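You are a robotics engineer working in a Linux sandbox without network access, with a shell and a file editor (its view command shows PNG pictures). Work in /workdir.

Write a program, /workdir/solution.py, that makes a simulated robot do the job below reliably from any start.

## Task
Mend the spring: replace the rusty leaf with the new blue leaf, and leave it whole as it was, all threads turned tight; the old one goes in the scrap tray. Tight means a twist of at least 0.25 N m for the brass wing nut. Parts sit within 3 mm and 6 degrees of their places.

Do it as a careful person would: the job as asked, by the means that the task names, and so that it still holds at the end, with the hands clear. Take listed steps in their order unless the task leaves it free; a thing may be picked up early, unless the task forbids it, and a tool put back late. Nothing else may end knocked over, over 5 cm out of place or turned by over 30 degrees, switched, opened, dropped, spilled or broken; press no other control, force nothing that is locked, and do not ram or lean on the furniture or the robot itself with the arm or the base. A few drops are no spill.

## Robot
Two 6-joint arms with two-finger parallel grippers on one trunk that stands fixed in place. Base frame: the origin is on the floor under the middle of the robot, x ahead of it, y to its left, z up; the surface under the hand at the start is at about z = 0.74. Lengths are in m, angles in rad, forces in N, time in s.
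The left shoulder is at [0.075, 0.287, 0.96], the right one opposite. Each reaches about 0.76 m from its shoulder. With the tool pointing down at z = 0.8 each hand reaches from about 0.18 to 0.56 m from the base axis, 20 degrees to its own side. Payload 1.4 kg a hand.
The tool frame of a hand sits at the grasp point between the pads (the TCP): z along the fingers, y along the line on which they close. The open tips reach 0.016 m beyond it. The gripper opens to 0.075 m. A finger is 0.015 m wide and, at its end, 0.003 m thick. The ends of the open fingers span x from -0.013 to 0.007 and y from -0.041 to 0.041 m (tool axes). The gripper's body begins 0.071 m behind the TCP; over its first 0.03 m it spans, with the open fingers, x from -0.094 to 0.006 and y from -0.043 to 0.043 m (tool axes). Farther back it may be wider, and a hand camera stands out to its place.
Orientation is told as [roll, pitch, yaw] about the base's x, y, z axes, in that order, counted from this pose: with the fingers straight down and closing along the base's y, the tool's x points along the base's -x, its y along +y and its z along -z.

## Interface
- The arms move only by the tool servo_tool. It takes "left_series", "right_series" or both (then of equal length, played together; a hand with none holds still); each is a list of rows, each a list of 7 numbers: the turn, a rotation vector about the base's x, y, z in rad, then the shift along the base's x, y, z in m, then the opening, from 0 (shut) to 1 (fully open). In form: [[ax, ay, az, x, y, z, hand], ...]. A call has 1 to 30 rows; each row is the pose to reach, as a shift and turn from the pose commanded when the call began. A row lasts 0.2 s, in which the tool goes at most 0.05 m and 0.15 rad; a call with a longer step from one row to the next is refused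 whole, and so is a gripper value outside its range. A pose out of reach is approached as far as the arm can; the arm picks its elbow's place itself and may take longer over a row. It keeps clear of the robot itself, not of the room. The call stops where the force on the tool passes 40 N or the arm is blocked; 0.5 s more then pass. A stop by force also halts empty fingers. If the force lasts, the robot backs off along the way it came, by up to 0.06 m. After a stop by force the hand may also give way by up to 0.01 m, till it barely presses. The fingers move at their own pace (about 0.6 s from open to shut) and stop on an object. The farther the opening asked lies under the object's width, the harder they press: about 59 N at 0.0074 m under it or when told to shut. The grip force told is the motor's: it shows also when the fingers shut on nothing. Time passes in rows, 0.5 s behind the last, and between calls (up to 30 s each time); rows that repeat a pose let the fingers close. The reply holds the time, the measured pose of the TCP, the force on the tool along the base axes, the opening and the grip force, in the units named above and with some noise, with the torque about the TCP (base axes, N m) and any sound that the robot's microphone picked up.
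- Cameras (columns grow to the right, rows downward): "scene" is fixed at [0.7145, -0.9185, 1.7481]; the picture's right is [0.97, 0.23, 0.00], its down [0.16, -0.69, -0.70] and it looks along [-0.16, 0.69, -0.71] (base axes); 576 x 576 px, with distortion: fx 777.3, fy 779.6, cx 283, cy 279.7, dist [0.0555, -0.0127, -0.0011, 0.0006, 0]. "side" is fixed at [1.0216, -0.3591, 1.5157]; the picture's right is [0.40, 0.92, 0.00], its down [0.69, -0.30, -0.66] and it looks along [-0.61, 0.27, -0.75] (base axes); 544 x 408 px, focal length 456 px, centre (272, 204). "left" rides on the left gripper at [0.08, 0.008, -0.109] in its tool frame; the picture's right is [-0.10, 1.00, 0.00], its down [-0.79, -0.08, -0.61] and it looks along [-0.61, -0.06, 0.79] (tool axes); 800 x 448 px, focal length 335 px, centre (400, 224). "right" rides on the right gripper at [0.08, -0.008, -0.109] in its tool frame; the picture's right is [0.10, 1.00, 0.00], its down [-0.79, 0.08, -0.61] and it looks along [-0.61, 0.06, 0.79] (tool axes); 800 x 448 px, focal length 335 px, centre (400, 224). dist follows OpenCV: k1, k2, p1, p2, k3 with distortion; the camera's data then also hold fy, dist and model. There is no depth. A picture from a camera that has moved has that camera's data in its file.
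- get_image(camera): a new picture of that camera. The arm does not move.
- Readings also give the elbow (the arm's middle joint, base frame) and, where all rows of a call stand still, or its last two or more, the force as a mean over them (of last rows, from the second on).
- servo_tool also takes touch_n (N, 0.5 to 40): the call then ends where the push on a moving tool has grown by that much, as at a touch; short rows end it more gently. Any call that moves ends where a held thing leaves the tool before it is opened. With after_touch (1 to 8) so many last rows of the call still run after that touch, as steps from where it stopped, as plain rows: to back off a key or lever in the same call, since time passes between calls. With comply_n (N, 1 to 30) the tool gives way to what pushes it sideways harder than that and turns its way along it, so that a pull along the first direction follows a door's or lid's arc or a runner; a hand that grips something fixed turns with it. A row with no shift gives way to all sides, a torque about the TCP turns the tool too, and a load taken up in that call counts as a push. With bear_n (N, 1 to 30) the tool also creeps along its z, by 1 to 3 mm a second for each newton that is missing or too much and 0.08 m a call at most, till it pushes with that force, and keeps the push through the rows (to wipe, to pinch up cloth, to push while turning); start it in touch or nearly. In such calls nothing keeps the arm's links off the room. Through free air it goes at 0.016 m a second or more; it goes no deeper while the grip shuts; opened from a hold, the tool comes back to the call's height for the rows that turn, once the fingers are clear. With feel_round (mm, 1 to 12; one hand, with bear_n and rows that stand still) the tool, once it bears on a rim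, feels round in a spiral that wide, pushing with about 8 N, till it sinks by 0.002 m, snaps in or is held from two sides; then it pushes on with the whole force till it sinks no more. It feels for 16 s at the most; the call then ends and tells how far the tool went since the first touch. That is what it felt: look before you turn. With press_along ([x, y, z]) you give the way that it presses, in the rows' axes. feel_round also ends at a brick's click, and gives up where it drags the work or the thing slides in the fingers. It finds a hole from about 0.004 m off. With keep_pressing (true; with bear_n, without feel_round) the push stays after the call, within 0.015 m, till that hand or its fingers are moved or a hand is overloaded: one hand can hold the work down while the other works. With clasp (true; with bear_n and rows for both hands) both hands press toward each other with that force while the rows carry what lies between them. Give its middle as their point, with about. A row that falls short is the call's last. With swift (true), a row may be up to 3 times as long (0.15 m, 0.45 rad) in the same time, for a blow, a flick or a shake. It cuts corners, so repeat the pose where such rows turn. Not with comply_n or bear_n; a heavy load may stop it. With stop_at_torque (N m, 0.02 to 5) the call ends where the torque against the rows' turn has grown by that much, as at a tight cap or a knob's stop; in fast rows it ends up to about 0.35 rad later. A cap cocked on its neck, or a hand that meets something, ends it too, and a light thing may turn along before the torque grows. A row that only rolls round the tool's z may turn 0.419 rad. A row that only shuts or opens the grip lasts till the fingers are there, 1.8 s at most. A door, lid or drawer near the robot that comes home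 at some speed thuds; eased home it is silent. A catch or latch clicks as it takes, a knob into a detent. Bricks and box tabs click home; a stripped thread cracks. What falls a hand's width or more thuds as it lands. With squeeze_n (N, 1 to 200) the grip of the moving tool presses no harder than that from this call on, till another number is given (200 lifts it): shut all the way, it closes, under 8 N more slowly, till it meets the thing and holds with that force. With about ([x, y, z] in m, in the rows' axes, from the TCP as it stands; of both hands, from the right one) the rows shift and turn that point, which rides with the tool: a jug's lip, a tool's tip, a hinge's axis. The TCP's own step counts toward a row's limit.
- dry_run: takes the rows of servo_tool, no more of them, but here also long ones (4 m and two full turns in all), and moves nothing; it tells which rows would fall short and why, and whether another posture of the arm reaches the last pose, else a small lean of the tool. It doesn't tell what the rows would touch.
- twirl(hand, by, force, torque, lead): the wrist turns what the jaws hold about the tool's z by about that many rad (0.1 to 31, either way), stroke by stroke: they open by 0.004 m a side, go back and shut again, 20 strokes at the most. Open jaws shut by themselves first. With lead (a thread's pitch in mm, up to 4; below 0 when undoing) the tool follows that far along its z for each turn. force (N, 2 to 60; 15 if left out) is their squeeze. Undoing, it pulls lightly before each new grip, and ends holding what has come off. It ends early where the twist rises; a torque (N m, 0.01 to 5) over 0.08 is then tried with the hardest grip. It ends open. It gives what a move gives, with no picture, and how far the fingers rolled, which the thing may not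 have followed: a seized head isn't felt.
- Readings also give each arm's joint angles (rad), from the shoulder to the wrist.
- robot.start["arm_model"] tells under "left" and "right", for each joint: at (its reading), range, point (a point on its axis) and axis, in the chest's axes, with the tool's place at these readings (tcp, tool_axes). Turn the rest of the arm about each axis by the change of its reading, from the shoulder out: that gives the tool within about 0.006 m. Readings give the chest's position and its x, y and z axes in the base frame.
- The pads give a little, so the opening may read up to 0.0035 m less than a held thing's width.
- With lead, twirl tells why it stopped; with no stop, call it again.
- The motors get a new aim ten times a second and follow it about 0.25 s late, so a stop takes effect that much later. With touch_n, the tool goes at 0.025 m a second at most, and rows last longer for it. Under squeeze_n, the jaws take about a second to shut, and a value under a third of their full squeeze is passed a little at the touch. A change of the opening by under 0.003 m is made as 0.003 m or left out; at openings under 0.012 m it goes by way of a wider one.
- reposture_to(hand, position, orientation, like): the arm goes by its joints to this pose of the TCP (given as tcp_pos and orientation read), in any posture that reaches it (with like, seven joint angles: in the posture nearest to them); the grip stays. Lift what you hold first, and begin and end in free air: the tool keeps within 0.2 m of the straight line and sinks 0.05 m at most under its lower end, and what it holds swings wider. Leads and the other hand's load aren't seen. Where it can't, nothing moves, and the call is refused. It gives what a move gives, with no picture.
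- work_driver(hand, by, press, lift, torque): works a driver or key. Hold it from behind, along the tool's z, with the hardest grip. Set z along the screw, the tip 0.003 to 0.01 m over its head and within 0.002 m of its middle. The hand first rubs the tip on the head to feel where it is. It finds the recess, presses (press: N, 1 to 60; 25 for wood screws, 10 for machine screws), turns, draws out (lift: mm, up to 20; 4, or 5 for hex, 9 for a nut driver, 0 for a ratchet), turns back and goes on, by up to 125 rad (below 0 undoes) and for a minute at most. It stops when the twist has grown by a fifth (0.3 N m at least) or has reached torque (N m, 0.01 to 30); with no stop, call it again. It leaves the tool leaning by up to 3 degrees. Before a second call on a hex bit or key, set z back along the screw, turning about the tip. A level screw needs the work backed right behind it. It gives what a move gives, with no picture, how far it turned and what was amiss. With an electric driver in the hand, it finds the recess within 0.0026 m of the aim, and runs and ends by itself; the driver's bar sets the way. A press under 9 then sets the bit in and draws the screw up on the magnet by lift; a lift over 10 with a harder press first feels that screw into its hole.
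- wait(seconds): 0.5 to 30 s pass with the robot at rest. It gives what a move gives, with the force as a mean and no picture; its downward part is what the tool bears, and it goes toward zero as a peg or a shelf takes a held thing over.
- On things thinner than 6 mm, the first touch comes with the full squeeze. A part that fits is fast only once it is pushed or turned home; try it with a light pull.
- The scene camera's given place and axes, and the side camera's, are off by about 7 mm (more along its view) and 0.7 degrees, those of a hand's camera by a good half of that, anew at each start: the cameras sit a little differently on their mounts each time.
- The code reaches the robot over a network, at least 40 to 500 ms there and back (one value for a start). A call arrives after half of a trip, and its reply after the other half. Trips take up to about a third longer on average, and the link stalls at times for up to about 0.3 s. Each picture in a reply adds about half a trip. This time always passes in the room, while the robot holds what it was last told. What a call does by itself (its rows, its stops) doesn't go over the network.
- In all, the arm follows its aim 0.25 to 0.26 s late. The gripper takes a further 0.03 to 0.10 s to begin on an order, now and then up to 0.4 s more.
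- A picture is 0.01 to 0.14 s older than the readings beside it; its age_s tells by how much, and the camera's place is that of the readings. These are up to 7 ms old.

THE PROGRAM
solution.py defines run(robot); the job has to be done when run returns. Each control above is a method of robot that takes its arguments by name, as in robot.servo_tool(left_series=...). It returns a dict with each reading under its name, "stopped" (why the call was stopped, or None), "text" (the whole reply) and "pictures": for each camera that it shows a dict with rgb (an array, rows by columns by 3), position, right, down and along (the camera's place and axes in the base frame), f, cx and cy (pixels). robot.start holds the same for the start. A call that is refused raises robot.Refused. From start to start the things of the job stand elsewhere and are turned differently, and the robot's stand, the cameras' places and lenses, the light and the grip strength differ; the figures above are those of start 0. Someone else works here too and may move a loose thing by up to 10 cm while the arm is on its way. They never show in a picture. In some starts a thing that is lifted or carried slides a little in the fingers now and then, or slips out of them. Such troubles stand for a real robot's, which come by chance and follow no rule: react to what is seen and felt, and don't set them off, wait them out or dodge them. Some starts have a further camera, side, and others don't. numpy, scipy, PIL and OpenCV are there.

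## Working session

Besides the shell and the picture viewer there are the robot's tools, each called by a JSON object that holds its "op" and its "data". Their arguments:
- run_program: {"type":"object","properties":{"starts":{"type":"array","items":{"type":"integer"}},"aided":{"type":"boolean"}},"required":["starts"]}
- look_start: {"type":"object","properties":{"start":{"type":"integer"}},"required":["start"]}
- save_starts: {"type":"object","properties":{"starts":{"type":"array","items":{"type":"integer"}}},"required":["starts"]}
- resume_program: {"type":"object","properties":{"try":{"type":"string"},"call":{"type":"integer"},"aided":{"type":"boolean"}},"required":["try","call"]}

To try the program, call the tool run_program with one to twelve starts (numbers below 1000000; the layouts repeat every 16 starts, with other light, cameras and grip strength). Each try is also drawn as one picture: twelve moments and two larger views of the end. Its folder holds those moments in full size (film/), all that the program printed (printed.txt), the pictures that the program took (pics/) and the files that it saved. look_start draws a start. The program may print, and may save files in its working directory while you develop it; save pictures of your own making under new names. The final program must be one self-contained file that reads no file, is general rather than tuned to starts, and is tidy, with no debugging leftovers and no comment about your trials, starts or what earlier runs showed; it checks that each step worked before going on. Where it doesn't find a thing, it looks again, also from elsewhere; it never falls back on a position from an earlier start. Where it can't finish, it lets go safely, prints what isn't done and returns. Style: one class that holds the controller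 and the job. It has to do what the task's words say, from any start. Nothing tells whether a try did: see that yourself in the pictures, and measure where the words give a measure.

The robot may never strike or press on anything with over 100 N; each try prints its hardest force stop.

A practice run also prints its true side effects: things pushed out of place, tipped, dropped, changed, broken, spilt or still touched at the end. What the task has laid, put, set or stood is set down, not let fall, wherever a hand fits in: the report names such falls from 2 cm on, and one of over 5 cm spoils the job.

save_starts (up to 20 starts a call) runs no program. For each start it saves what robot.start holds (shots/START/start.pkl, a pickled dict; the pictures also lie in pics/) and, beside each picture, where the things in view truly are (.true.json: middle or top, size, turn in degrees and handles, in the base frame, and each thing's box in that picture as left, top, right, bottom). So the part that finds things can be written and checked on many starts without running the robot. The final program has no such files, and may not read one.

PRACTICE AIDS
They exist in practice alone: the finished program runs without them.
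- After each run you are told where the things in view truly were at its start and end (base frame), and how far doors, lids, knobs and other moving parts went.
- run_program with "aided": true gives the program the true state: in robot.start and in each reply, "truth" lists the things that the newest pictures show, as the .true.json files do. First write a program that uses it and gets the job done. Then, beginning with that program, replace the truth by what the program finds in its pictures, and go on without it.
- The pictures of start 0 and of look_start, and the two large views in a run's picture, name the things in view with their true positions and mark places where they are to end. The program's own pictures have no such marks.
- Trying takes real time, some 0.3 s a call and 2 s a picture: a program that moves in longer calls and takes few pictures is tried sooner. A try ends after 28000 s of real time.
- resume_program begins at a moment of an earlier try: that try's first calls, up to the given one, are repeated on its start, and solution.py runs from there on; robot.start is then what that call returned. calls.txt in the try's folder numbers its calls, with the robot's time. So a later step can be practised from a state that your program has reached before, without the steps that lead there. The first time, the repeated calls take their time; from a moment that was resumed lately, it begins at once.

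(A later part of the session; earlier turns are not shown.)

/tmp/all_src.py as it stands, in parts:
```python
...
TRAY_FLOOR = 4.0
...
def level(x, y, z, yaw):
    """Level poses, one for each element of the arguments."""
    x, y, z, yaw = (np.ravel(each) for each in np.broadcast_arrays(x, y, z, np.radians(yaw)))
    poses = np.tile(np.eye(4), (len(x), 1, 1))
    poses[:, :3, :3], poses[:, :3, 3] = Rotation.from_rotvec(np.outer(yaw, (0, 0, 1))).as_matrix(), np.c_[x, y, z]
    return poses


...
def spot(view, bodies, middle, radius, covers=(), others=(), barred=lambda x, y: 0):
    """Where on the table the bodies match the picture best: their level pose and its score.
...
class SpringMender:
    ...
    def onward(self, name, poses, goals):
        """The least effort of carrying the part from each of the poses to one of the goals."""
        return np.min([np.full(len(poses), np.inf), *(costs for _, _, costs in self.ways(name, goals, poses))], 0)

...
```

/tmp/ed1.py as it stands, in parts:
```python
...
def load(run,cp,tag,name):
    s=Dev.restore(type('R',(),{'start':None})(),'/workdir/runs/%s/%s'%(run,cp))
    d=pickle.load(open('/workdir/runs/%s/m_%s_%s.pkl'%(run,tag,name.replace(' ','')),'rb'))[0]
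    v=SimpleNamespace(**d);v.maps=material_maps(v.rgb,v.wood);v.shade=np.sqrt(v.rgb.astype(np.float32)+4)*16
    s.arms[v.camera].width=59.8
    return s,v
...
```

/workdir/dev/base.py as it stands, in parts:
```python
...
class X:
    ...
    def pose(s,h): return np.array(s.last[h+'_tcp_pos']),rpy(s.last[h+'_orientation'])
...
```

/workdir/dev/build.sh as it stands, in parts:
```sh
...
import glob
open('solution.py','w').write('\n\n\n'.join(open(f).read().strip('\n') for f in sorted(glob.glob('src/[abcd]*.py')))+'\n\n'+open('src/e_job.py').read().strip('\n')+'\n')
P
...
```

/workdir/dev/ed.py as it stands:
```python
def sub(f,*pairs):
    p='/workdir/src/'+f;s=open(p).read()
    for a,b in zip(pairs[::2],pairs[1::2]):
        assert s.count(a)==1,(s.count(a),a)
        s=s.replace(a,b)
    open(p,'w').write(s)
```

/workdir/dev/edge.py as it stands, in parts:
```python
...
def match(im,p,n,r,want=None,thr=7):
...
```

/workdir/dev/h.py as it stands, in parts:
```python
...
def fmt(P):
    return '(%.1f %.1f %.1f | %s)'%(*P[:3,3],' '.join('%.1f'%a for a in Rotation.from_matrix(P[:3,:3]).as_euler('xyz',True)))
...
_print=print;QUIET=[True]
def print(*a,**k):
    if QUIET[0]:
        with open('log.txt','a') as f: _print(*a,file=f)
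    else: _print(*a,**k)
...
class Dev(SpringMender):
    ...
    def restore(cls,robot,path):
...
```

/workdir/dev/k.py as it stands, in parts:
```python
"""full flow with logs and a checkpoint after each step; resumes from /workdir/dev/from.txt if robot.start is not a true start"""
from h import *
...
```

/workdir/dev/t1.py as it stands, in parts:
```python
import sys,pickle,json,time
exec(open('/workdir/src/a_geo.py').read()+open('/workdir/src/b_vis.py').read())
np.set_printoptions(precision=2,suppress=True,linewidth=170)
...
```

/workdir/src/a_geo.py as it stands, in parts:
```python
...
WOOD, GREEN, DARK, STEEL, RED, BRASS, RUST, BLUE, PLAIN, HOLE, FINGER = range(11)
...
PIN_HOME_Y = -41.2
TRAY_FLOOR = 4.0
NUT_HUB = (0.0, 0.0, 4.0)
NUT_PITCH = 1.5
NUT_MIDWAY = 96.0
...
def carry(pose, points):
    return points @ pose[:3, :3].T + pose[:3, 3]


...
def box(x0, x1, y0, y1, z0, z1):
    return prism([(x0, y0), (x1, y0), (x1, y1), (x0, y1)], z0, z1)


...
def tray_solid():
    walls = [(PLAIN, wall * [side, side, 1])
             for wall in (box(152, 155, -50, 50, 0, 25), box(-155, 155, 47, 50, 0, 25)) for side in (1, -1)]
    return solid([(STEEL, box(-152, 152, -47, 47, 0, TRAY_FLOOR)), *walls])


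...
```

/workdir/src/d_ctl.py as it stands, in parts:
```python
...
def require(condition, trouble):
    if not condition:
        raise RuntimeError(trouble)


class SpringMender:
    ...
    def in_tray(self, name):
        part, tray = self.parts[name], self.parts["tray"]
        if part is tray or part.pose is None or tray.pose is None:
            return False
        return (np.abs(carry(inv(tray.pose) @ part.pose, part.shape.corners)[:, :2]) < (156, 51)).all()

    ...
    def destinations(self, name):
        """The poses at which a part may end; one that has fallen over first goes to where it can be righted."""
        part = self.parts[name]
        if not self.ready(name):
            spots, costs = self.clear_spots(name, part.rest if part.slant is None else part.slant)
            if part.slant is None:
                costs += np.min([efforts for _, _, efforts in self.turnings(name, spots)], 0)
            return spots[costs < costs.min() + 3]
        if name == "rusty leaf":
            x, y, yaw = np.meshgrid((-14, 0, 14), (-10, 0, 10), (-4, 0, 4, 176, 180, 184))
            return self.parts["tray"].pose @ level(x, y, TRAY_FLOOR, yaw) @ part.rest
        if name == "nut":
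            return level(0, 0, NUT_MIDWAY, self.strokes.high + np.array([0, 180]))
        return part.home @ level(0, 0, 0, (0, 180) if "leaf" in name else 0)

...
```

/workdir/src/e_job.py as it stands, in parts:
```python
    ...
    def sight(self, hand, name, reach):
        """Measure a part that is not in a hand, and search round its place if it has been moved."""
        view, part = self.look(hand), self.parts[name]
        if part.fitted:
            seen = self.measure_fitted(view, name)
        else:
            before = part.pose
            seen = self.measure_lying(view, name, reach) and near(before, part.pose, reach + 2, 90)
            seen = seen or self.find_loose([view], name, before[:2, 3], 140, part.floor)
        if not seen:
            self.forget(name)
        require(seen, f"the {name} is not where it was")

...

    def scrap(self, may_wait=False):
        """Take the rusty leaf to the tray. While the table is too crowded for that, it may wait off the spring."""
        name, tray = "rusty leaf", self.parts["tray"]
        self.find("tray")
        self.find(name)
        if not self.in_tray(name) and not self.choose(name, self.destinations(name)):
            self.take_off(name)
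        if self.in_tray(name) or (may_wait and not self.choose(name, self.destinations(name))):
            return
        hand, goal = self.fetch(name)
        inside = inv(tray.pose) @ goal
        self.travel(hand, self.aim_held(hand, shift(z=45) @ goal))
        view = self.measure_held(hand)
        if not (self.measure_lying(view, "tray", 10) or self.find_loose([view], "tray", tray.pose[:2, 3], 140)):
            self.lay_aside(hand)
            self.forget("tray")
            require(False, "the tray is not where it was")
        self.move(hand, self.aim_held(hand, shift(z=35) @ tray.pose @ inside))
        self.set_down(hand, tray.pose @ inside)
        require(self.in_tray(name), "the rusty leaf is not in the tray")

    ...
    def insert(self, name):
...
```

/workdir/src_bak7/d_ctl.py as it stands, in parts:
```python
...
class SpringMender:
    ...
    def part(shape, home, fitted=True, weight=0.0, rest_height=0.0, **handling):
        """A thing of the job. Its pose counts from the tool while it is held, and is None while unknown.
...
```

View /workdir/view/e17.png

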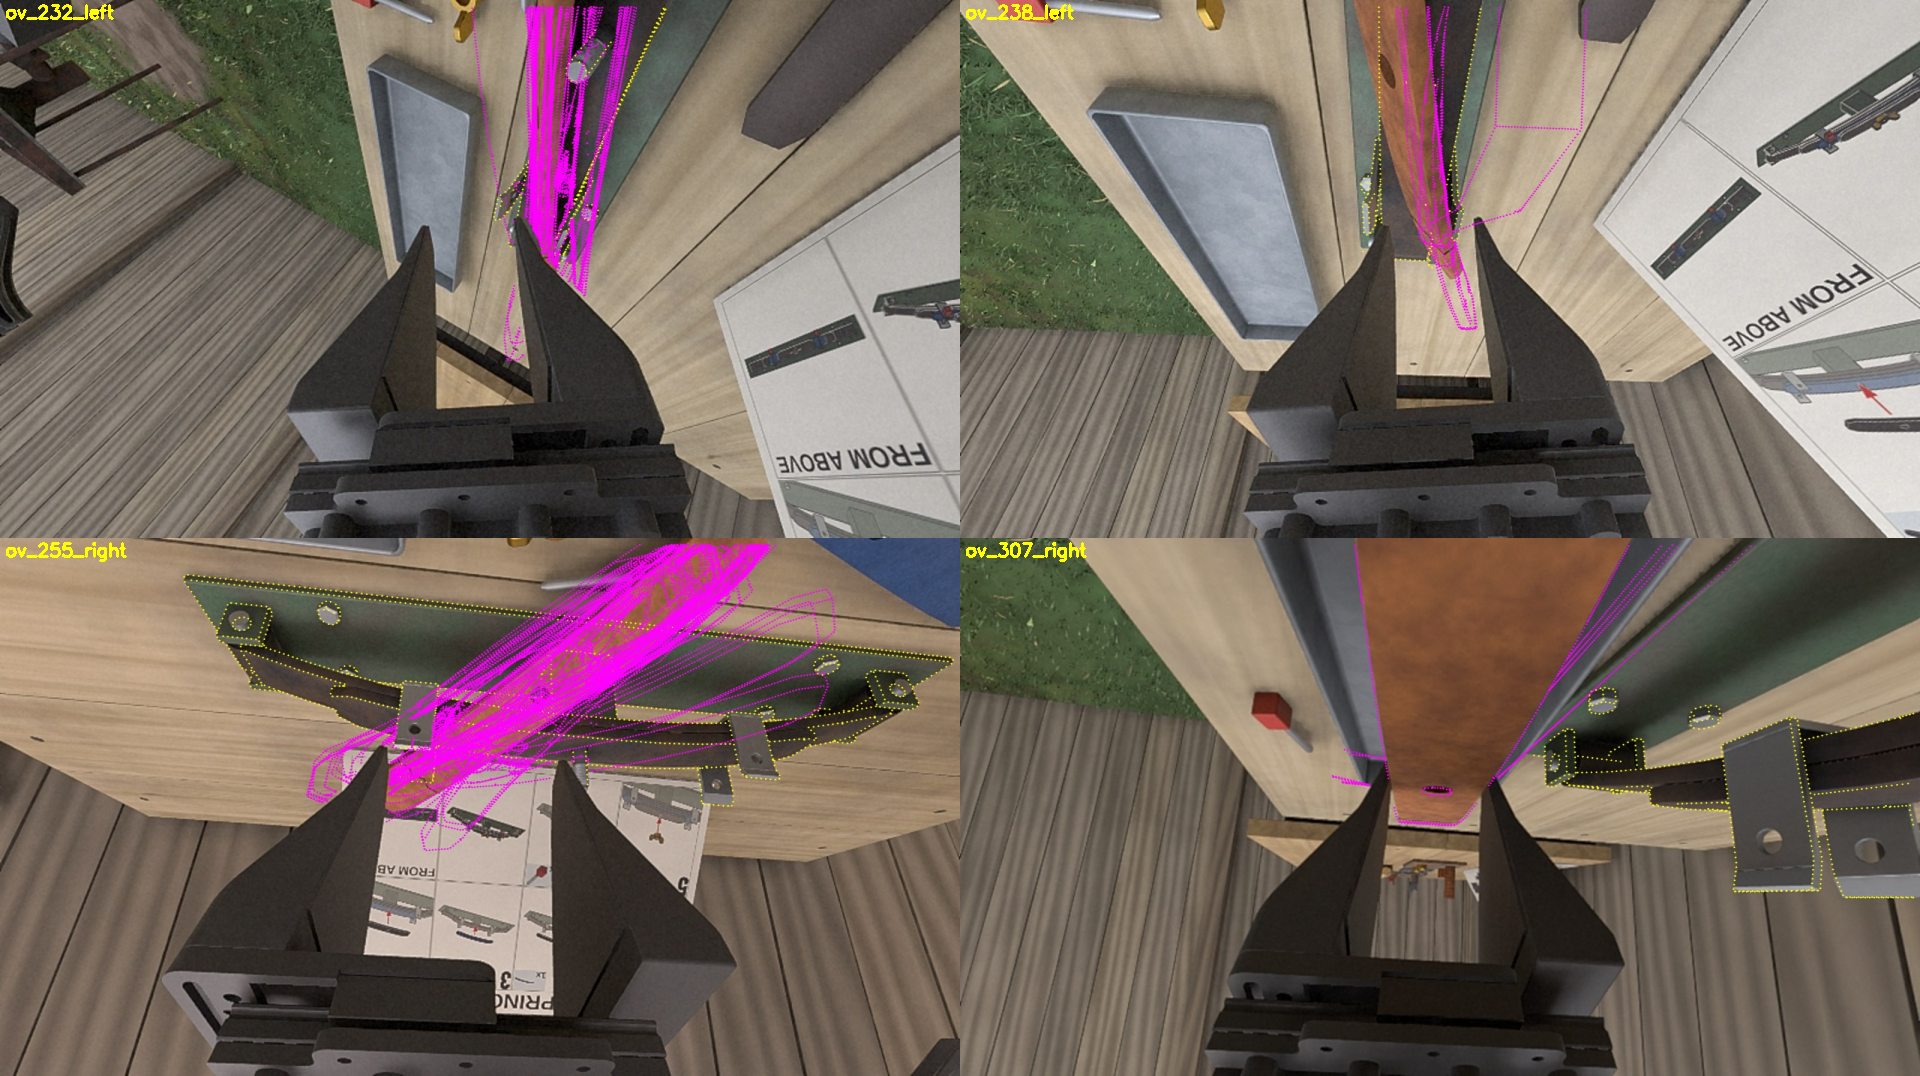

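```bash
cd /workdir; cat > /tmp/e.py <<'E'
import sys; sys.path.insert(0,'/workdir/dev')
from ed import sub
sub('e_job.py','''            before = part.pose
            seen = self.measure_lying''','''            before, reach = part.pose, min(reach, 8) if part.floor else reach
            seen = self.measure_lying''')
E
python3 /tmp/e.py && python3 -c "
import sys; sys.path.insert(0,'dev'); import k; print('ok')"
```

```text
ok
```

{"op": "resume_program", "data": {"try": "061_start1015", "call": 228}}

```text
start 1015: the program ran to its end; ended at 672 s after 44 calls; force stops 0; side effects: none; picture: runs/065_start1015/film.png
truly, at the start (base frame, m): long black leaf middle [0.435, 0.152, 0.804], turned -45.0 degrees; blue leaf middle [0.343, 0.187, 0.749], turned -132.0 degrees; short black leaf middle [0.435, 0.152, 0.826], turned -45.0 degrees; red clip pin middle [0.354, 0.224, 0.824], turned -45.0 degrees; red clip pin middle [0.507, 0.071, 0.824], turned -45.0 degrees; brass wing nut middle [0.435, 0.152, 0.844], turned -45.0 degrees; rusty leaf middle [0.435, 0.152, 0.815], turned -45.0 degrees; scrap top [0.53, -0.134, 0.744], turned -45.0 degrees; scrap tray middle [0.53, -0.134, 0.752], turned -45.0 degrees; leaflet middle [0.613, 0.339, 0.873], turned -46.0 degrees
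truly, at the end (base frame, m): long black leaf middle [0.435, 0.152, 0.804], turned -45.0 degrees; blue leaf middle [0.275, 0.143, 0.749], turned -62.0 degrees; short black leaf middle [0.481, 0.239, 0.746], turned -45.0 degrees; red clip pin middle [0.388, 0.097, 0.747], turned -121.0 degrees; red clip pin middle [0.367, -0.014, 0.747], turned -45.0 degrees; brass wing nut middle [0.39, 0.048, 0.752], turned -31.0 degrees; rusty leaf middle [0.514, -0.12, 0.763], turned -45.0 degrees; scrap top [0.53, -0.134, 0.744], turned -45.0 degrees; scrap tray middle [0.53, -0.134, 0.752], turned -45.0 degrees
6:#272 t=671 real=96
```

```bash
cd /workdir; grep -v "    fit" runs/065_start1015/log.txt | grep -v " 0.00 (" | cut -c1-170 | tail -52; ls runs/065_start1015/ov_* | xargs -n1 basename | tr '\n' ' '
```

```text
=== step 6 take off the rusty leaf
  #229 t568 l -> (47 -91 165) off [3.3 0.4 2.0 | 0.13 -0.86 0.26] F [1. 0. 2.] M [-0.03  0.04 -0.02] w 59.8  
    meas rusty leaf 0.66 (35.0 -3.7 88.1 | 121.9 -3.0 -166.5) 
    meas rusty leaf 0.68 (34.7 -3.1 87.0 | 126.5 -2.9 -166.7) 
    meas rusty leaf 0.71 (34.9 -3.5 87.3 | 126.3 -1.9 -168.2) 
    meas rusty leaf 0.90 (34.9 -14.1 94.9 | 58.1 1.7 11.5) 
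  #231 t589 l -> (30 1 183) off [-0.7 0.8 0.6 | 0.10 -0.36 0.22] F [-3. -4. -1.] M [ 0.08 -0.02  0.01] w 31.8  
    meas rusty leaf 0.67 (35.2 -12.2 96.9 | 58.2 -0.8 12.2) 
    meas rusty leaf 0.64 (35.5 -12.0 97.1 | 58.2 -0.8 12.2) 
  #233 t592 l -> (29 3 139) off [4.1 0.6 2.1 | 0.51 -0.22 -0.22] F [-0. -1.  2.] M [0.02 0.09 0.03] w 31.8  
  #234 t594 l -> (29 3 139) off [0.3 -0.0 -2.2 | 0.03 0.00 -0.13] F [ 4.  2. -0.] M [0.01 0.05 0.01] w 31.8  
    meas rusty leaf 0.69 (30.2 -14.3 94.6 | 57.5 0.4 11.6) 
  #236 t597 l -> (25 1 113) off [-1.3 1.3 0.9 | 0.18 -0.08 0.39] F [-0. -0.  1.] M [0.01 0.09 0.02] w 31.8  
  #237 t599 l -> (25 1 113) off [-1.4 -1.5 -1.7 | -0.47 0.25 -0.35] F [-3. -3. -0.] M [0.05 0.01 0.  ] w 31.8  
  #238 t600 l -> (25 1 113) off [1.5 0.5 0.3 | -0.07 -0.19 0.10] F [ 1.  1. -1.] M [ 0.02  0.03 -0.01] w 31.8  
  #239 open left 0 -> 8.0 f 56
  #240 t604 l -> (26 1 148) off [1.1 -0.1 -1.7 | -0.13 0.04 -0.11] F [ 0. -0. -8.] M [ 0.04 -0.03  0.02] w 8.0  
  #241 t609 l -> (-342 79 63) off [-1.1 7.4 -6.3 | 2.50 0.35 -0.30] F [ 1.  0. -4.] M [-0.01  0.06  0.03] w 8.0  
    meas rusty leaf 0.81 (-336.1 72.1 40.3 | 50.4 -0.7 15.3) in hand (5.7 -3.8 22.8 | -89.2 -17.7 179.5)
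  #243 t612 l -> (-342 78 50) off [-1.1 6.0 -3.9 | 1.92 0.16 -0.01] F [ 0.  1. -4.] M [0.08 0.01 0.03] w 8.0  
  #244 t614 l -> (-342 78 41) off [-0.0 -1.0 -0.6 | 0.25 0.19 -0.13] F [-1. -2. -3.] M [ 0.09  0.04 -0.01] w 8.0  
  #245 t615 l -> (-342 78 36) off [-0.3 0.4 1.3 | 0.29 -0.60 -0.76] F [-0. -4.  2.] M [ 0.06 -0.22 -0.08] w 8.0  
  #246 t617 l -> (-343 78 37) off [-0.3 0.0 0.1 | 0.00 -0.00 0.00] F [ 1. -2.  1.] M [ 0.06 -0.06 -0.07] w 8.0  
  #247 open left 32 -> 31.8 f 0
  #248 t620 l -> (-347 100 53) off [0.3 -2.3 0.6 | -0.38 -0.34 0.03] F [ 1. -2. -1.] M [0.   0.01 0.05] w 31.8  
    meas rusty leaf 0.85 (-337.2 77.6 17.1 | -0.3 -0.2 13.5) 
  #250 t631 l -> (-344 76 95) off [1.0 -1.7 0.5 | 0.34 0.08 -0.21] F [-2.  3.  0.] M [-0.04  0.01 -0.02] w 52.8  
    meas rusty leaf 0.92 (-337.7 76.8 17.2 | 0.1 -0.1 13.0) 
  #252 t634 l -> (-345 75 49) off [-2.3 -1.1 -1.2 | -0.58 -0.21 0.30] F [0. 1. 2.] M [-0.1  -0.03  0.02] w 52.8  
    meas rusty leaf 0.92 (-339.4 76.9 17.5 | -0.0 0.0 13.2) 
  #254 t636 l -> (-346 75 25) off [1.1 -1.2 0.1 | -0.45 -0.23 -0.11] F [-1.  0.  1.] M [ 0.01 -0.01 -0.04] w 52.8  
  #255 open left 0 -> 34.7 f 56
  #256 t640 l -> (-346 74 59) off [1.1 -1.9 0.8 | 0.12 -0.12 0.01] F [ 0. -0. -7.] M [0.02 0.01 0.  ] w 34.7  
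  #258 t651 l -> (246 -134 73) off [-4.6 -1.2 2.3 | -0.08 1.33 0.34] F [-1. -0. -4.] M [-0.01  0.11 -0.02] w 34.7  
    meas rusty leaf 0.83 (245.8 -134.3 64.2 | -0.0 3.3 1.1) in hand (-1.3 -0.2 9.7 | -179.0 -35.9 -179.6)
    meas tray 0.65 (257.5 -135.7 -0.3 | -0.4 0.5 1.0) 
  #260 t654 l -> (237 -136 63) off [-5.5 -0.5 -6.9 | 0.04 1.72 -0.01] F [ 7.  1. -7.] M [-0.01  0.06  0.06] w 34.7  
  #261 t656 l -> (237 -136 50) off [-3.5 0.3 0.1 | -0.19 0.64 0.14] F [ 3.  0. -3.] M [0.03 0.25 0.01] w 34.7  
  #262 t657 l -> (237 -136 45) off [-3.3 -0.4 5.3 | -0.09 0.52 -0.03] F [-6. -0. -2.] M [-0.02  0.29  0.03] w 34.7  
  #263 t659 l -> (237 -135 44) off [-2.8 -0.0 2.4 | -0.02 0.77 0.16] F [-8.  0. -3.] M [-0.    0.16  0.02] w 34.7  
  #264 t660 l -> (237 -136 40) off [-2.1 -0.2 2.2 | -0.02 0.66 0.10] F [ 4.  0. -3.] M [-0.    0.33  0.01] w 34.7  
  #265 t662 l -> (237 -135 36) off [-0.4 0.3 3.9 | 0.01 0.24 0.10] F [-0. -0. -2.] M [0.04 0.36 0.05] w 34.7  
  #266 t664 l -> (237 -135 34) off [-0.0 0.9 5.8 | 0.03 -0.05 0.15] F [-1. -0. -0.] M [0.01 0.38 0.06] w 34.7  
  #267 t665 l -> (237 -136 34) off [2.7 -0.4 5.7 | 0.09 -0.74 -0.03] F [-0.  1.  0.] M [0.01 0.42 0.02] w 34.7  
  #268 t667 l -> (237 -136 26) off [1.6 0.5 11.6 | -0.07 -0.71 -0.03] F [-7. -1.  5.] M [0.09 0.25 0.07] w 34.7  
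  #269 t668 l -> (239 -135 38) off [-0.1 0.5 0.7 | -0.08 -0.13 -0.02] F [-5. -1.  1.] M [ 0.08 -0.02  0.09] w 34.7  
  #270 open left 53 -> 52.8 f 0
  #271 t671 l -> (238 -134 72) off [0.1 0.9 0.6 | -0.04 -0.59 -0.31] F [-0. -1. -2.] M [-0.02 -0.06  0.07] w 52.8  
    meas rusty leaf 0.92 (247.5 -138.5 36.6 | -1.5 5.9 1.7) 
== checkpoint 7 call 272
The spring is mended.
ov_230_left.jpg ov_232_left.jpg ov_235_left.jpg ov_242_left.jpg ov_249_left.jpg ov_251_left.jpg ov_253_left.jpg ov_259_left.jpg ov_272_left.jpg 
```

View /workdir/runs/065_start1015/film.png

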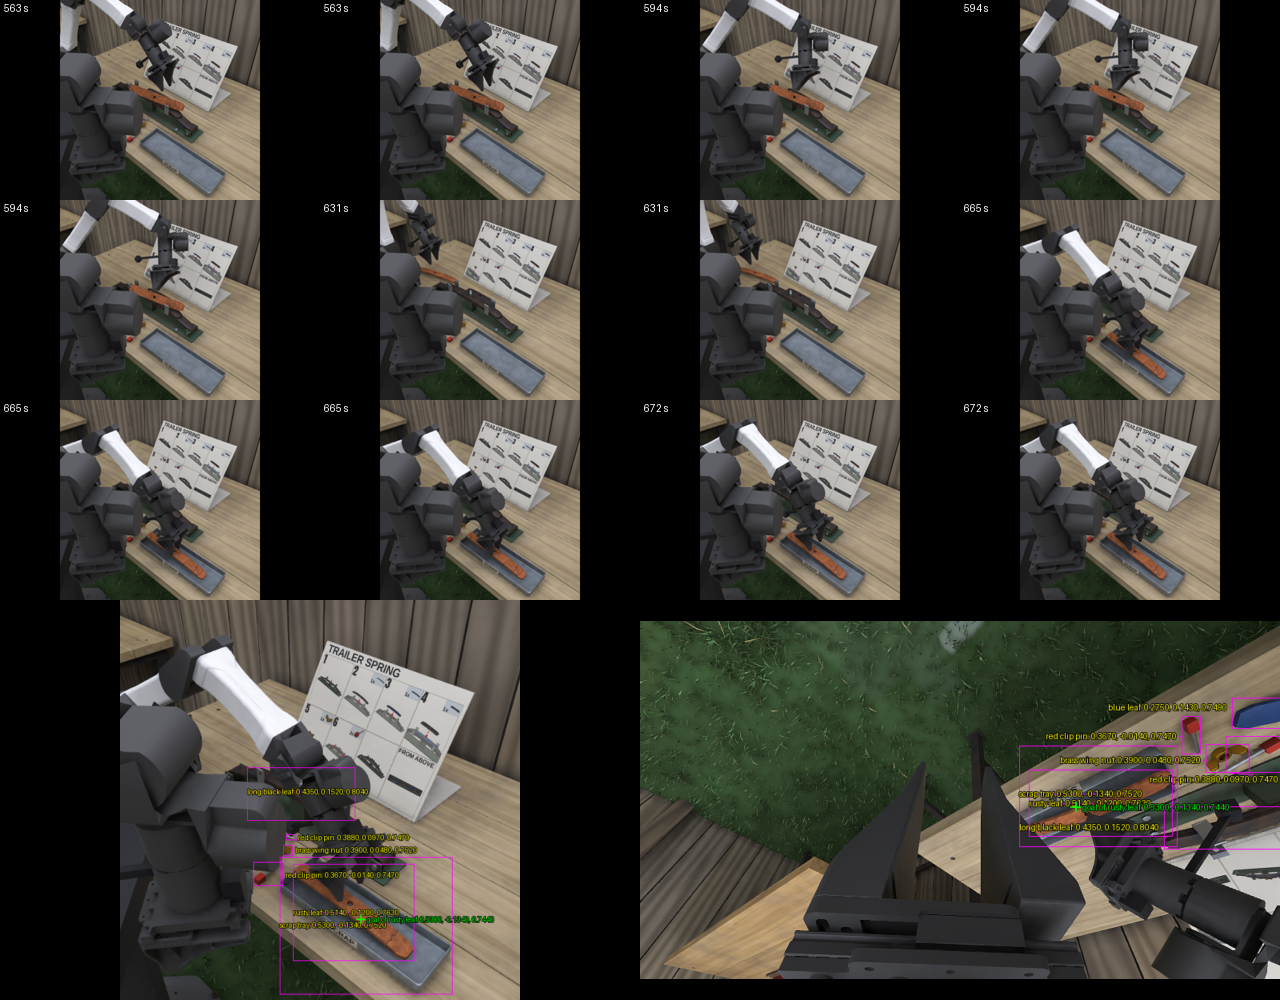

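```bash
cd /workdir; cat > /tmp/ty.py <<'E'
import re,glob,json,numpy as np,sys
def truth(l):
    T={}
    for f in glob.glob('/workdir/shots/%d/pics/*.true.json'%l):
        d=json.load(open(f)); d=d if isinstance(d,list) else d.get('things',d)
        for t in d: T[t['name']]=t
    return T
for l in [0]:
    T=truth(l);print({k:v for k,v in T['scrap tray'].items()})
E
python3 /tmp/ty.py
```

```text
{'name': 'scrap tray', 'centre': [0.566, -0.24, 0.752], 'size': [0.31, 0.1, 0.025], 'yaw': -45.0, 'tilt': 0, 'foot_top_z': [0.74, 0.765], 'box': [104, 229, 244, 377]}
```

```bash
cd /workdir; cat > /tmp/ty.py <<'E'
import re,glob,json,numpy as np,sys
def truth(l):
    T={}
    for f in glob.glob('/workdir/shots/%d/pics/*.true.json'%l):
        d=json.load(open(f)); d=d if isinstance(d,list) else d.get('things',d)
        for t in d: T[t['name']]=t
    c=np.array(T['long black leaf']['centre'][:2]);t=np.array(T['scrap tray']['centre'][:2])
    a=np.radians(45);R=np.array([[np.cos(a),-np.sin(a)],[np.sin(a),np.cos(a)]])
    return R@(t-c)*1000
for d in sorted(sum([glob.glob('/workdir/runs/%s_start*'%b) for b in sys.argv[1:]],[])):
    n=int(d.split('start')[-1]);t=truth(n%16);out=[];step=None
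    for l in open(d+'/log.txt'):
        if l.startswith('=== step'): step=l.split()[2]
        m=re.match(r'\s+meas tray ([\d.]+) \((\S+) (\S+) (\S+)',l)
        if m and float(m[1]): out.append('s%s %s (%.0f %.0f)'%(step,m[1],float(m[2])-t[0],float(m[3])-t[1]))
        m=re.match(r'\s+meas rusty leaf ([\d.]+) \((\S+) (\S+) (\S+) \| \S+ (\S+)',l)
        if m and float(m[1]) and 'in hand' not in l: last='leaf (%.0f %.0f z%s p%s)'%(float(m[2])-t[0],float(m[3])-t[1],m[4],m[5])
    print(n,n%16,t.round(),' '.join(out[:2]+out[2:][-2:]),last)
E
python3 /tmp/ty.py 054 060 061
```

```text
700 12 [ 269. -135.] s0 0.84 (0 -1) s6 0.87 (1 -3) leaf (-14 0 z22.4 p0.4)
701 13 [ 270. -134.] s0 0.70 (-0 -1) s6 0.73 (4 -1) leaf (-7 -2 z22.3 p0.7)
702 14 [ 269. -135.] s0 0.70 (-0 1) s6 0.71 (-1 -1) leaf (-14 -5 z22.5 p-0.6)
703 15 [ 270. -134.] s0 0.72 (1 -3) s6 0.66 (-3 -3) leaf (-14 -5 z22.4 p0.5)
704 0 [ 270. -134.] s0 0.73 (1 -3) s6 0.66 (1 -1) leaf (-12 -1 z21.5 p-0.2)
705 1 [ 270. -136.] s0 0.80 (-1 1) s6 0.76 (5 1) leaf (-11 -1 z22.2 p0.5)
706 2 [ 271. -135.] s0 0.73 (-3 -2) s6 0.92 (-1 -0) leaf (-14 -2 z21.7 p0.1)
707 3 [ 270. -134.] s0 0.69 (-8 -1) s6 0.68 (4 -2) leaf (-6 -3 z22.0 p0.5)
708 4 [ 270. -136.] s0 0.55 (1 3) s0 0.78 (8 1) s6 0.70 (10 0) leaf (2 0 z21.8 p0.8)
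709 5 [ 148. -110.] s0 0.65 (-0 -0) s6 0.58 (-2 -1) leaf (-16 -5 z20.9 p0.1)
710 6 [ 270. -134.] s0 0.69 (-0 1) s6 0.69 (-2 -2) leaf (-15 -5 z22.0 p-0.2)
711 7 [ 269. -135.] s0 0.85 (-0 -1) s6 0.74 (0 -2) leaf (-13 -2 z22.3 p0.2)
900 4 [ 270. -136.] s0 0.69 (-3 -1) s6 0.64 (-5 1) leaf (-13 1 z22.0 p1.0)
901 5 [ 148. -110.] s0 0.59 (-1 0) s6 0.51 (-3 -1) s6 0.66 (2 1) s6 0.59 (4 -0) leaf (-16 -4 z21.0 p0.1)
902 6 [ 270. -134.] s0 0.70 (1 0) s6 0.71 (5 -1) leaf (-5 -0 z22.4 p0.1)
903 7 [ 269. -135.] s0 0.61 (2 1) s6 0.81 (3 -1) leaf (-11 -5 z22.4 p0.4)
904 8 [ 269. -135.] s0 0.65 (1 1) s6 0.53 (1 -0) s6 0.86 (2 1) leaf (-8 0 z21.7 p0.3)
905 9 [ 271. -135.] s0 0.81 (-0 -2) s6 0.62 (5 -3) leaf (-5 -3 z21.9 p-0.5)
906 10 [ 270. -134.] s0 0.83 (-1 -0) s6 0.73 (4 -2) leaf (-11 -2 z22.1 p-0.6)
907 11 [ 141. -110.] s0 0.74 (-0 1) s6 0.60 (2 -0) leaf (-12 -1 z21.2 p0.2)
908 12 [ 269. -135.] s0 0.80 (-1 -2) s6 0.83 (1 -1) leaf (-12 -3 z22.3 p0.2)
909 13 [ 270. -134.] s0 0.67 (-1 1) s6 0.72 (-2 -2) leaf (-18 -4 z21.9 p0.0)
910 14 [ 269. -135.] s0 0.50 (1 2) s0 0.74 (8 1) s6 0.69 (1 -2) leaf (-13 -4 z22.1 p-0.4)
911 15 [ 270. -134.] s0 0.57 (2 -1) s0 0.72 (-5 2) s6 0.65 (6 1) leaf (-3 -0 z22.2 p-0.4)
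1004 12 [ 269. -135.] s0 0.61 (1 1) s6 0.60 (5 1) leaf (-10 4 z21.7 p-0.1)
1005 13 [ 270. -134.] s0 0.75 (2 0) s12 0.68 (1 -2) leaf (-9 -3 z22.2 p-0.5)
1006 14 [ 269. -135.] s0 0.81 (-2 3) s6 0.59 (-2 -0) leaf (-18 -1 z21.4 p0.1)
1007 15 [ 270. -134.] s0 0.61 (0 1) s6 0.69 (1 -2) leaf (-9 -2 z22.2 p-0.6)
1008 0 [ 270. -134.] s0 0.87 (-1 -2) s12 0.50 (-4 -2) s12 0.73 (-1 -3) leaf (-15 -6 z22.5 p-0.1)
1009 1 [ 270. -136.] s0 0.66 (1 0) s6 0.68 (12 1) leaf (-6 0 z21.9 p-0.0)
1010 2 [ 271. -135.] s0 0.56 (-0 2) s0 0.78 (7 1) s6 0.81 (5 -1) leaf (-20 -2 z22.0 p-0.3)
1011 3 [ 270. -134.] s0 0.50 (1 2) s0 0.68 (7 0) s6 0.75 (6 -2) leaf (-10 -4 z21.7 p-0.2)
1012 4 [ 270. -136.] s0 0.55 (1 3) s0 0.75 (8 2) s6 0.77 (2 2) leaf (-12 -2 z21.7 p-0.3)
1013 5 [ 148. -110.] s0 0.46 (-5 1) s0 0.49 (-1 2) s0 0.52 (-5 12) s0 0.57 (-8 14) leaf (-128 236 z-2.2 p4.8)
1014 6 [ 270. -134.] s0 0.83 (-1 -2) s6 0.66 (-3 -2) leaf (-16 -6 z22.2 p-0.2)
1015 7 [ 269. -135.] s0 0.80 (-3 1) leaf (-294 268 z10.1 p-3.2)
```

```bash
cd /tmp; cat > ty2.py <<'E'
import sys; sys.path.insert(0,'/workdir/dev')
from h import *
from h import _print
os.chdir('/tmp')
runs=['054_start%d'%n for n in (700,701,702,703,704,705,706,707)]+['060_start%d'%n for n in range(900,912)]
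for run in runs[int(sys.argv[1])::2]:
    s=Dev.restore(type('R',(),{'start':None})(),'/workdir/runs/%s/cp_6.pkl'%run);p=s.parts['rusty leaf'];out=[]
    for d in (14,9,5,0):
        x,y,yaw=np.meshgrid((-d,0,d),(-10,0,10),(-4,0,4,176,180,184));G=s.parts['tray'].pose@level(x,y,TRAY_FLOOR,yaw)@p.rest
        out.append('%.1f'%s.onward('rusty leaf',p.pose[None],G)[0])
    _print(run,int(run.split('t')[-1])%16,out)
E
(python3 ty2.py 0 > o0.txt & python3 ty2.py 1 > o1.txt; wait); cat o0.txt o1.txt | sort -k2 -n
```

```text
054_start704 0 ['inf', 'inf', 'inf', 'inf']
054_start705 1 ['4.0', '4.2', '4.3', '4.5']
054_start706 2 ['3.6', '3.6', '3.7', '3.8']
054_start707 3 ['4.1', '4.2', '4.3', '4.5']
060_start900 4 ['3.7', '3.9', '3.9', '4.1']
060_start901 5 ['2.6', '2.7', '2.8', '2.9']
060_start902 6 ['inf', 'inf', 'inf', 'inf']
060_start903 7 ['5.1', '5.3', '5.4', '5.7']
060_start904 8 ['3.7', '3.8', '3.9', '4.0']
060_start905 9 ['inf', 'inf', 'inf', 'inf']
060_start906 10 ['inf', 'inf', 'inf', 'inf']
060_start907 11 ['1.9', '1.9', '1.9', '1.9']
054_start700 12 ['5.3', '5.5', '5.7', '6.0']
060_start908 12 ['5.3', '5.5', '5.7', '6.0']
054_start701 13 ['inf', 'inf', 'inf', 'inf']
060_start909 13 ['inf', 'inf', 'inf', 'inf']
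054_start702 14 ['inf', 'inf', 'inf', 'inf']
060_start910 14 ['inf', 'inf', 'inf', 'inf']
054_start703 15 ['inf', 'inf', 'inf', 'inf']
060_start911 15 ['inf', 'inf', 'inf', 'inf']
```

```bash
cd /workdir; cat > /tmp/e.py <<'E'
import sys; sys.path.insert(0,'/workdir/dev')
from ed import sub
sub('d_ctl.py','''            x, y, yaw = np.meshgrid((-14, 0, 14), (-10, 0, 10), (-4, 0, 4, 176, 180, 184))
''','''            x, y, yaw = np.meshgrid((-4, 0, 4), (-10, 0, 10), (-4, 0, 4, 176, 180, 184))
''')
sub('e_job.py','''    def scrap(self, may_wait=False):
''','''    def scrapped(self):
        """Whether the rusty leaf lies down in the tray, with no end on the rim."""
        leaf = self.parts["rusty leaf"]
        return self.in_tray("rusty leaf") and carry(leaf.pose, leaf.shape.corners)[:, 2].max() < TRAY_RIM + 5

    def scrap(self, may_wait=False):
''','''        if self.in_tray(name) or (may_wait''','''        if self.scrapped() or (may_wait''',
'''        require(self.in_tray(name), "the rusty leaf is not in the tray")''','''        require(self.scrapped(), "the rusty leaf doesn't lie in the tray")''')
sub('a_geo.py','''TRAY_FLOOR = 4.0
''','''TRAY_FLOOR = 4.0
TRAY_RIM = 25.0
''','''    walls = [(PLAIN, wall * [side, side, 1])
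             for wall in (box(152, 155, -50, 50, 0, 25), box(-155, 155, 47, 50, 0, 25)) for side in (1, -1)]''',
'''    walls = [(PLAIN, wall * [side, side, 1]) for side in (1, -1)
             for wall in (box(152, 155, -50, 50, 0, TRAY_RIM), box(-155, 155, 47, 50, 0, TRAY_RIM))]''')
E
python3 /tmp/e.py; cd /tmp; cat > ty3.py <<'E'
import sys; sys.path.insert(0,'/workdir/dev')
from h import *
from h import _print
os.chdir('/tmp')
runs=['054_start%d'%n for n in (701,702,703,704)]+['060_start%d'%n for n in (902,905,906,909,910,911)]
for run in runs[int(sys.argv[1])::2]:
    s=Dev.restore(type('R',(),{'start':None})(),'/workdir/runs/%s/cp_6.pkl'%run);p=s.parts['rusty leaf'];out=[]
    for d in (14,4):
        x,y,yaw=np.meshgrid((-d,0,d),(-10,0,10),(-4,0,4,176,180,184));G=s.parts['tray'].pose@level(x,y,TRAY_FLOOR,yaw)@p.rest
        out.append('%.1f'%s.onward('rusty leaf',p.spot[None],G)[0] if p.spot is not None else None)
    _print(run,int(run.split('t')[-1])%16,out,None if p.spot is None else fmt(p.spot))
E
(python3 ty3.py 0 > o0.txt & python3 ty3.py 1 > o1.txt; wait); cat o0.txt o1.txt | sort -k2 -n
```

```text
054_start704 0 ['2.5', '2.7'] (-42.0 -180.0 17.4 | 0.0 0.0 0.0)
060_start902 6 ['3.4', '3.4'] (-28.0 -132.0 17.4 | 0.0 0.0 -30.0)
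060_start905 9 ['4.4', '4.5'] (-56.0 -204.0 17.4 | 0.0 0.0 0.0)
060_start906 10 ['2.2', '2.3'] (-42.0 -192.0 17.4 | 0.0 0.0 0.0)
054_start701 13 ['2.3', '2.4'] (-28.0 -204.0 17.4 | 0.0 0.0 0.0)
060_start909 13 ['2.2', '2.3'] (-28.0 -108.0 17.4 | 0.0 0.0 -15.0)
054_start702 14 ['1.7', '1.8'] (-56.0 -180.0 17.4 | 0.0 0.0 -15.0)
060_start910 14 ['1.9', '2.0'] (-42.0 -180.0 17.4 | 0.0 0.0 -15.0)
054_start703 15 ['2.3', '2.4'] (-42.0 -156.0 17.4 | 0.0 0.0 0.0)
060_start911 15 ['2.6', '2.7'] (-84.0 -144.0 17.4 | 0.0 0.0 0.0)
```

```bash
cd /workdir; cat /tmp/sk.py; python3 /tmp/sk.py 060 | cut -c1-200; python3 /tmp/sk.py 061 | cut -c1-200
```

```text
import re,glob,sys
for d in sorted(sum([glob.glob('/workdir/runs/%s_start*'%a) for a in sys.argv[1:]],[])):
    step=None;out={}
    for l in open(d+'/log.txt'):
        if l.startswith('=== step'): step=int(l.split()[2])
        m=re.match(r'\s+meas (.*?) ([\d.]+) \((\S+) (\S+) (\S+) \| (\S+) (\S+) (\S+)\) in hand',l)
        if m and step in(7,8,9,10,11) and float(m[2])>0:
            x,y,z,p=map(float,m.group(3,4,5,6))
            if step>=10 and y>-92 : out.setdefault(step,[]).append('%.1f'%(y+91))
            if step in (7,8) and abs(y)<10 and z<116.5: out.setdefault(step,[]).append('%.1f'%(114-z))
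            if step==9 and z<108: out.setdefault(step,[]).append('%.1f'%(106-z))
    print(d[-3:],' | '.join(' '.join(out.get(k,[])) for k in (7,8,9,10,11)))
900 -1.1 10.4 | 8.8 | 1.2 4.6 | 7.6 | 9.4
901 7.3 | 8.2 | 1.6 2.6 | 8.7 | 9.0
902 6.9 | 8.6 | 1.0 4.8 | 9.1 | 8.8
903 6.8 | 7.2 | 3.4 5.1 | 8.7 | 7.8
904 8.0 | 6.4 | 2.6 2.7 | 8.6 | 8.7
905 0.3 6.4 | 6.7 | 4.8 4.8 | 8.6 | 10.1
906 6.8 | 7.4 | 1.1 3.4 | 9.4 | 10.0
907 -1.3 8.0 | 7.8 | 0.8 -0.2 2.9 | 9.5 | 9.2
908 6.1 | 7.2 | 4.2 3.9 | 10.2 | 10.4
909 6.5 | 6.9 | 3.6 4.5 | 8.0 | 7.9
910 6.5 | 7.4 | 0.0 4.7 | 6.1 8.3 | 8.4
911 -1.8 6.9 | -0.9 6.7 | 2.6 4.8 | 7.0 5.6 7.5 5.4 8.5 | 8.4
004 7.3 | 6.9 | 1.3 2.3 | 9.0 | 8.2
005 6.2 | 6.8 | 2.4 1.8 | 8.4 | 7.8
006 6.2 | 6.8 | 3.1 2.3 | 9.3 | 7.8
007 6.6 | -2.2 -0.2 -1.1 0.0 -1.5 3.0 -0.1 -0.7 6.7 | 0.7 4.8 | 8.2 | 9.5
008 6.5 | 6.4 | 1.1 3.1 | 9.8 | 8.5
009 1.9 7.3 | 6.5 | 0.4 1.9 | 8.7 | 7.0
010 0.3 7.1 | 7.5 | 1.5 0.4 2.4 | 9.1 | 9.5
011 7.4 | 1.6 0.2 6.3 | 2.3 4.4 | 8.1 | 9.6
012 8.3 | 2.8 8.0 | 1.2 3.0 | 7.8 | 7.5
013  |  |  |  | 
014 6.1 | -0.8 -0.8 5.2 -1.9 -1.1 -0.5 7.4 | 0.8 3.5 | 7.0 5.6 5.4 5.0 8.6 | 8.2
015 5.2 -2.1 -0.2 -0.9 4.3 -0.9 -0.8 -1.7 -1.5 -1.0 1.7 |  |  |  | 
```

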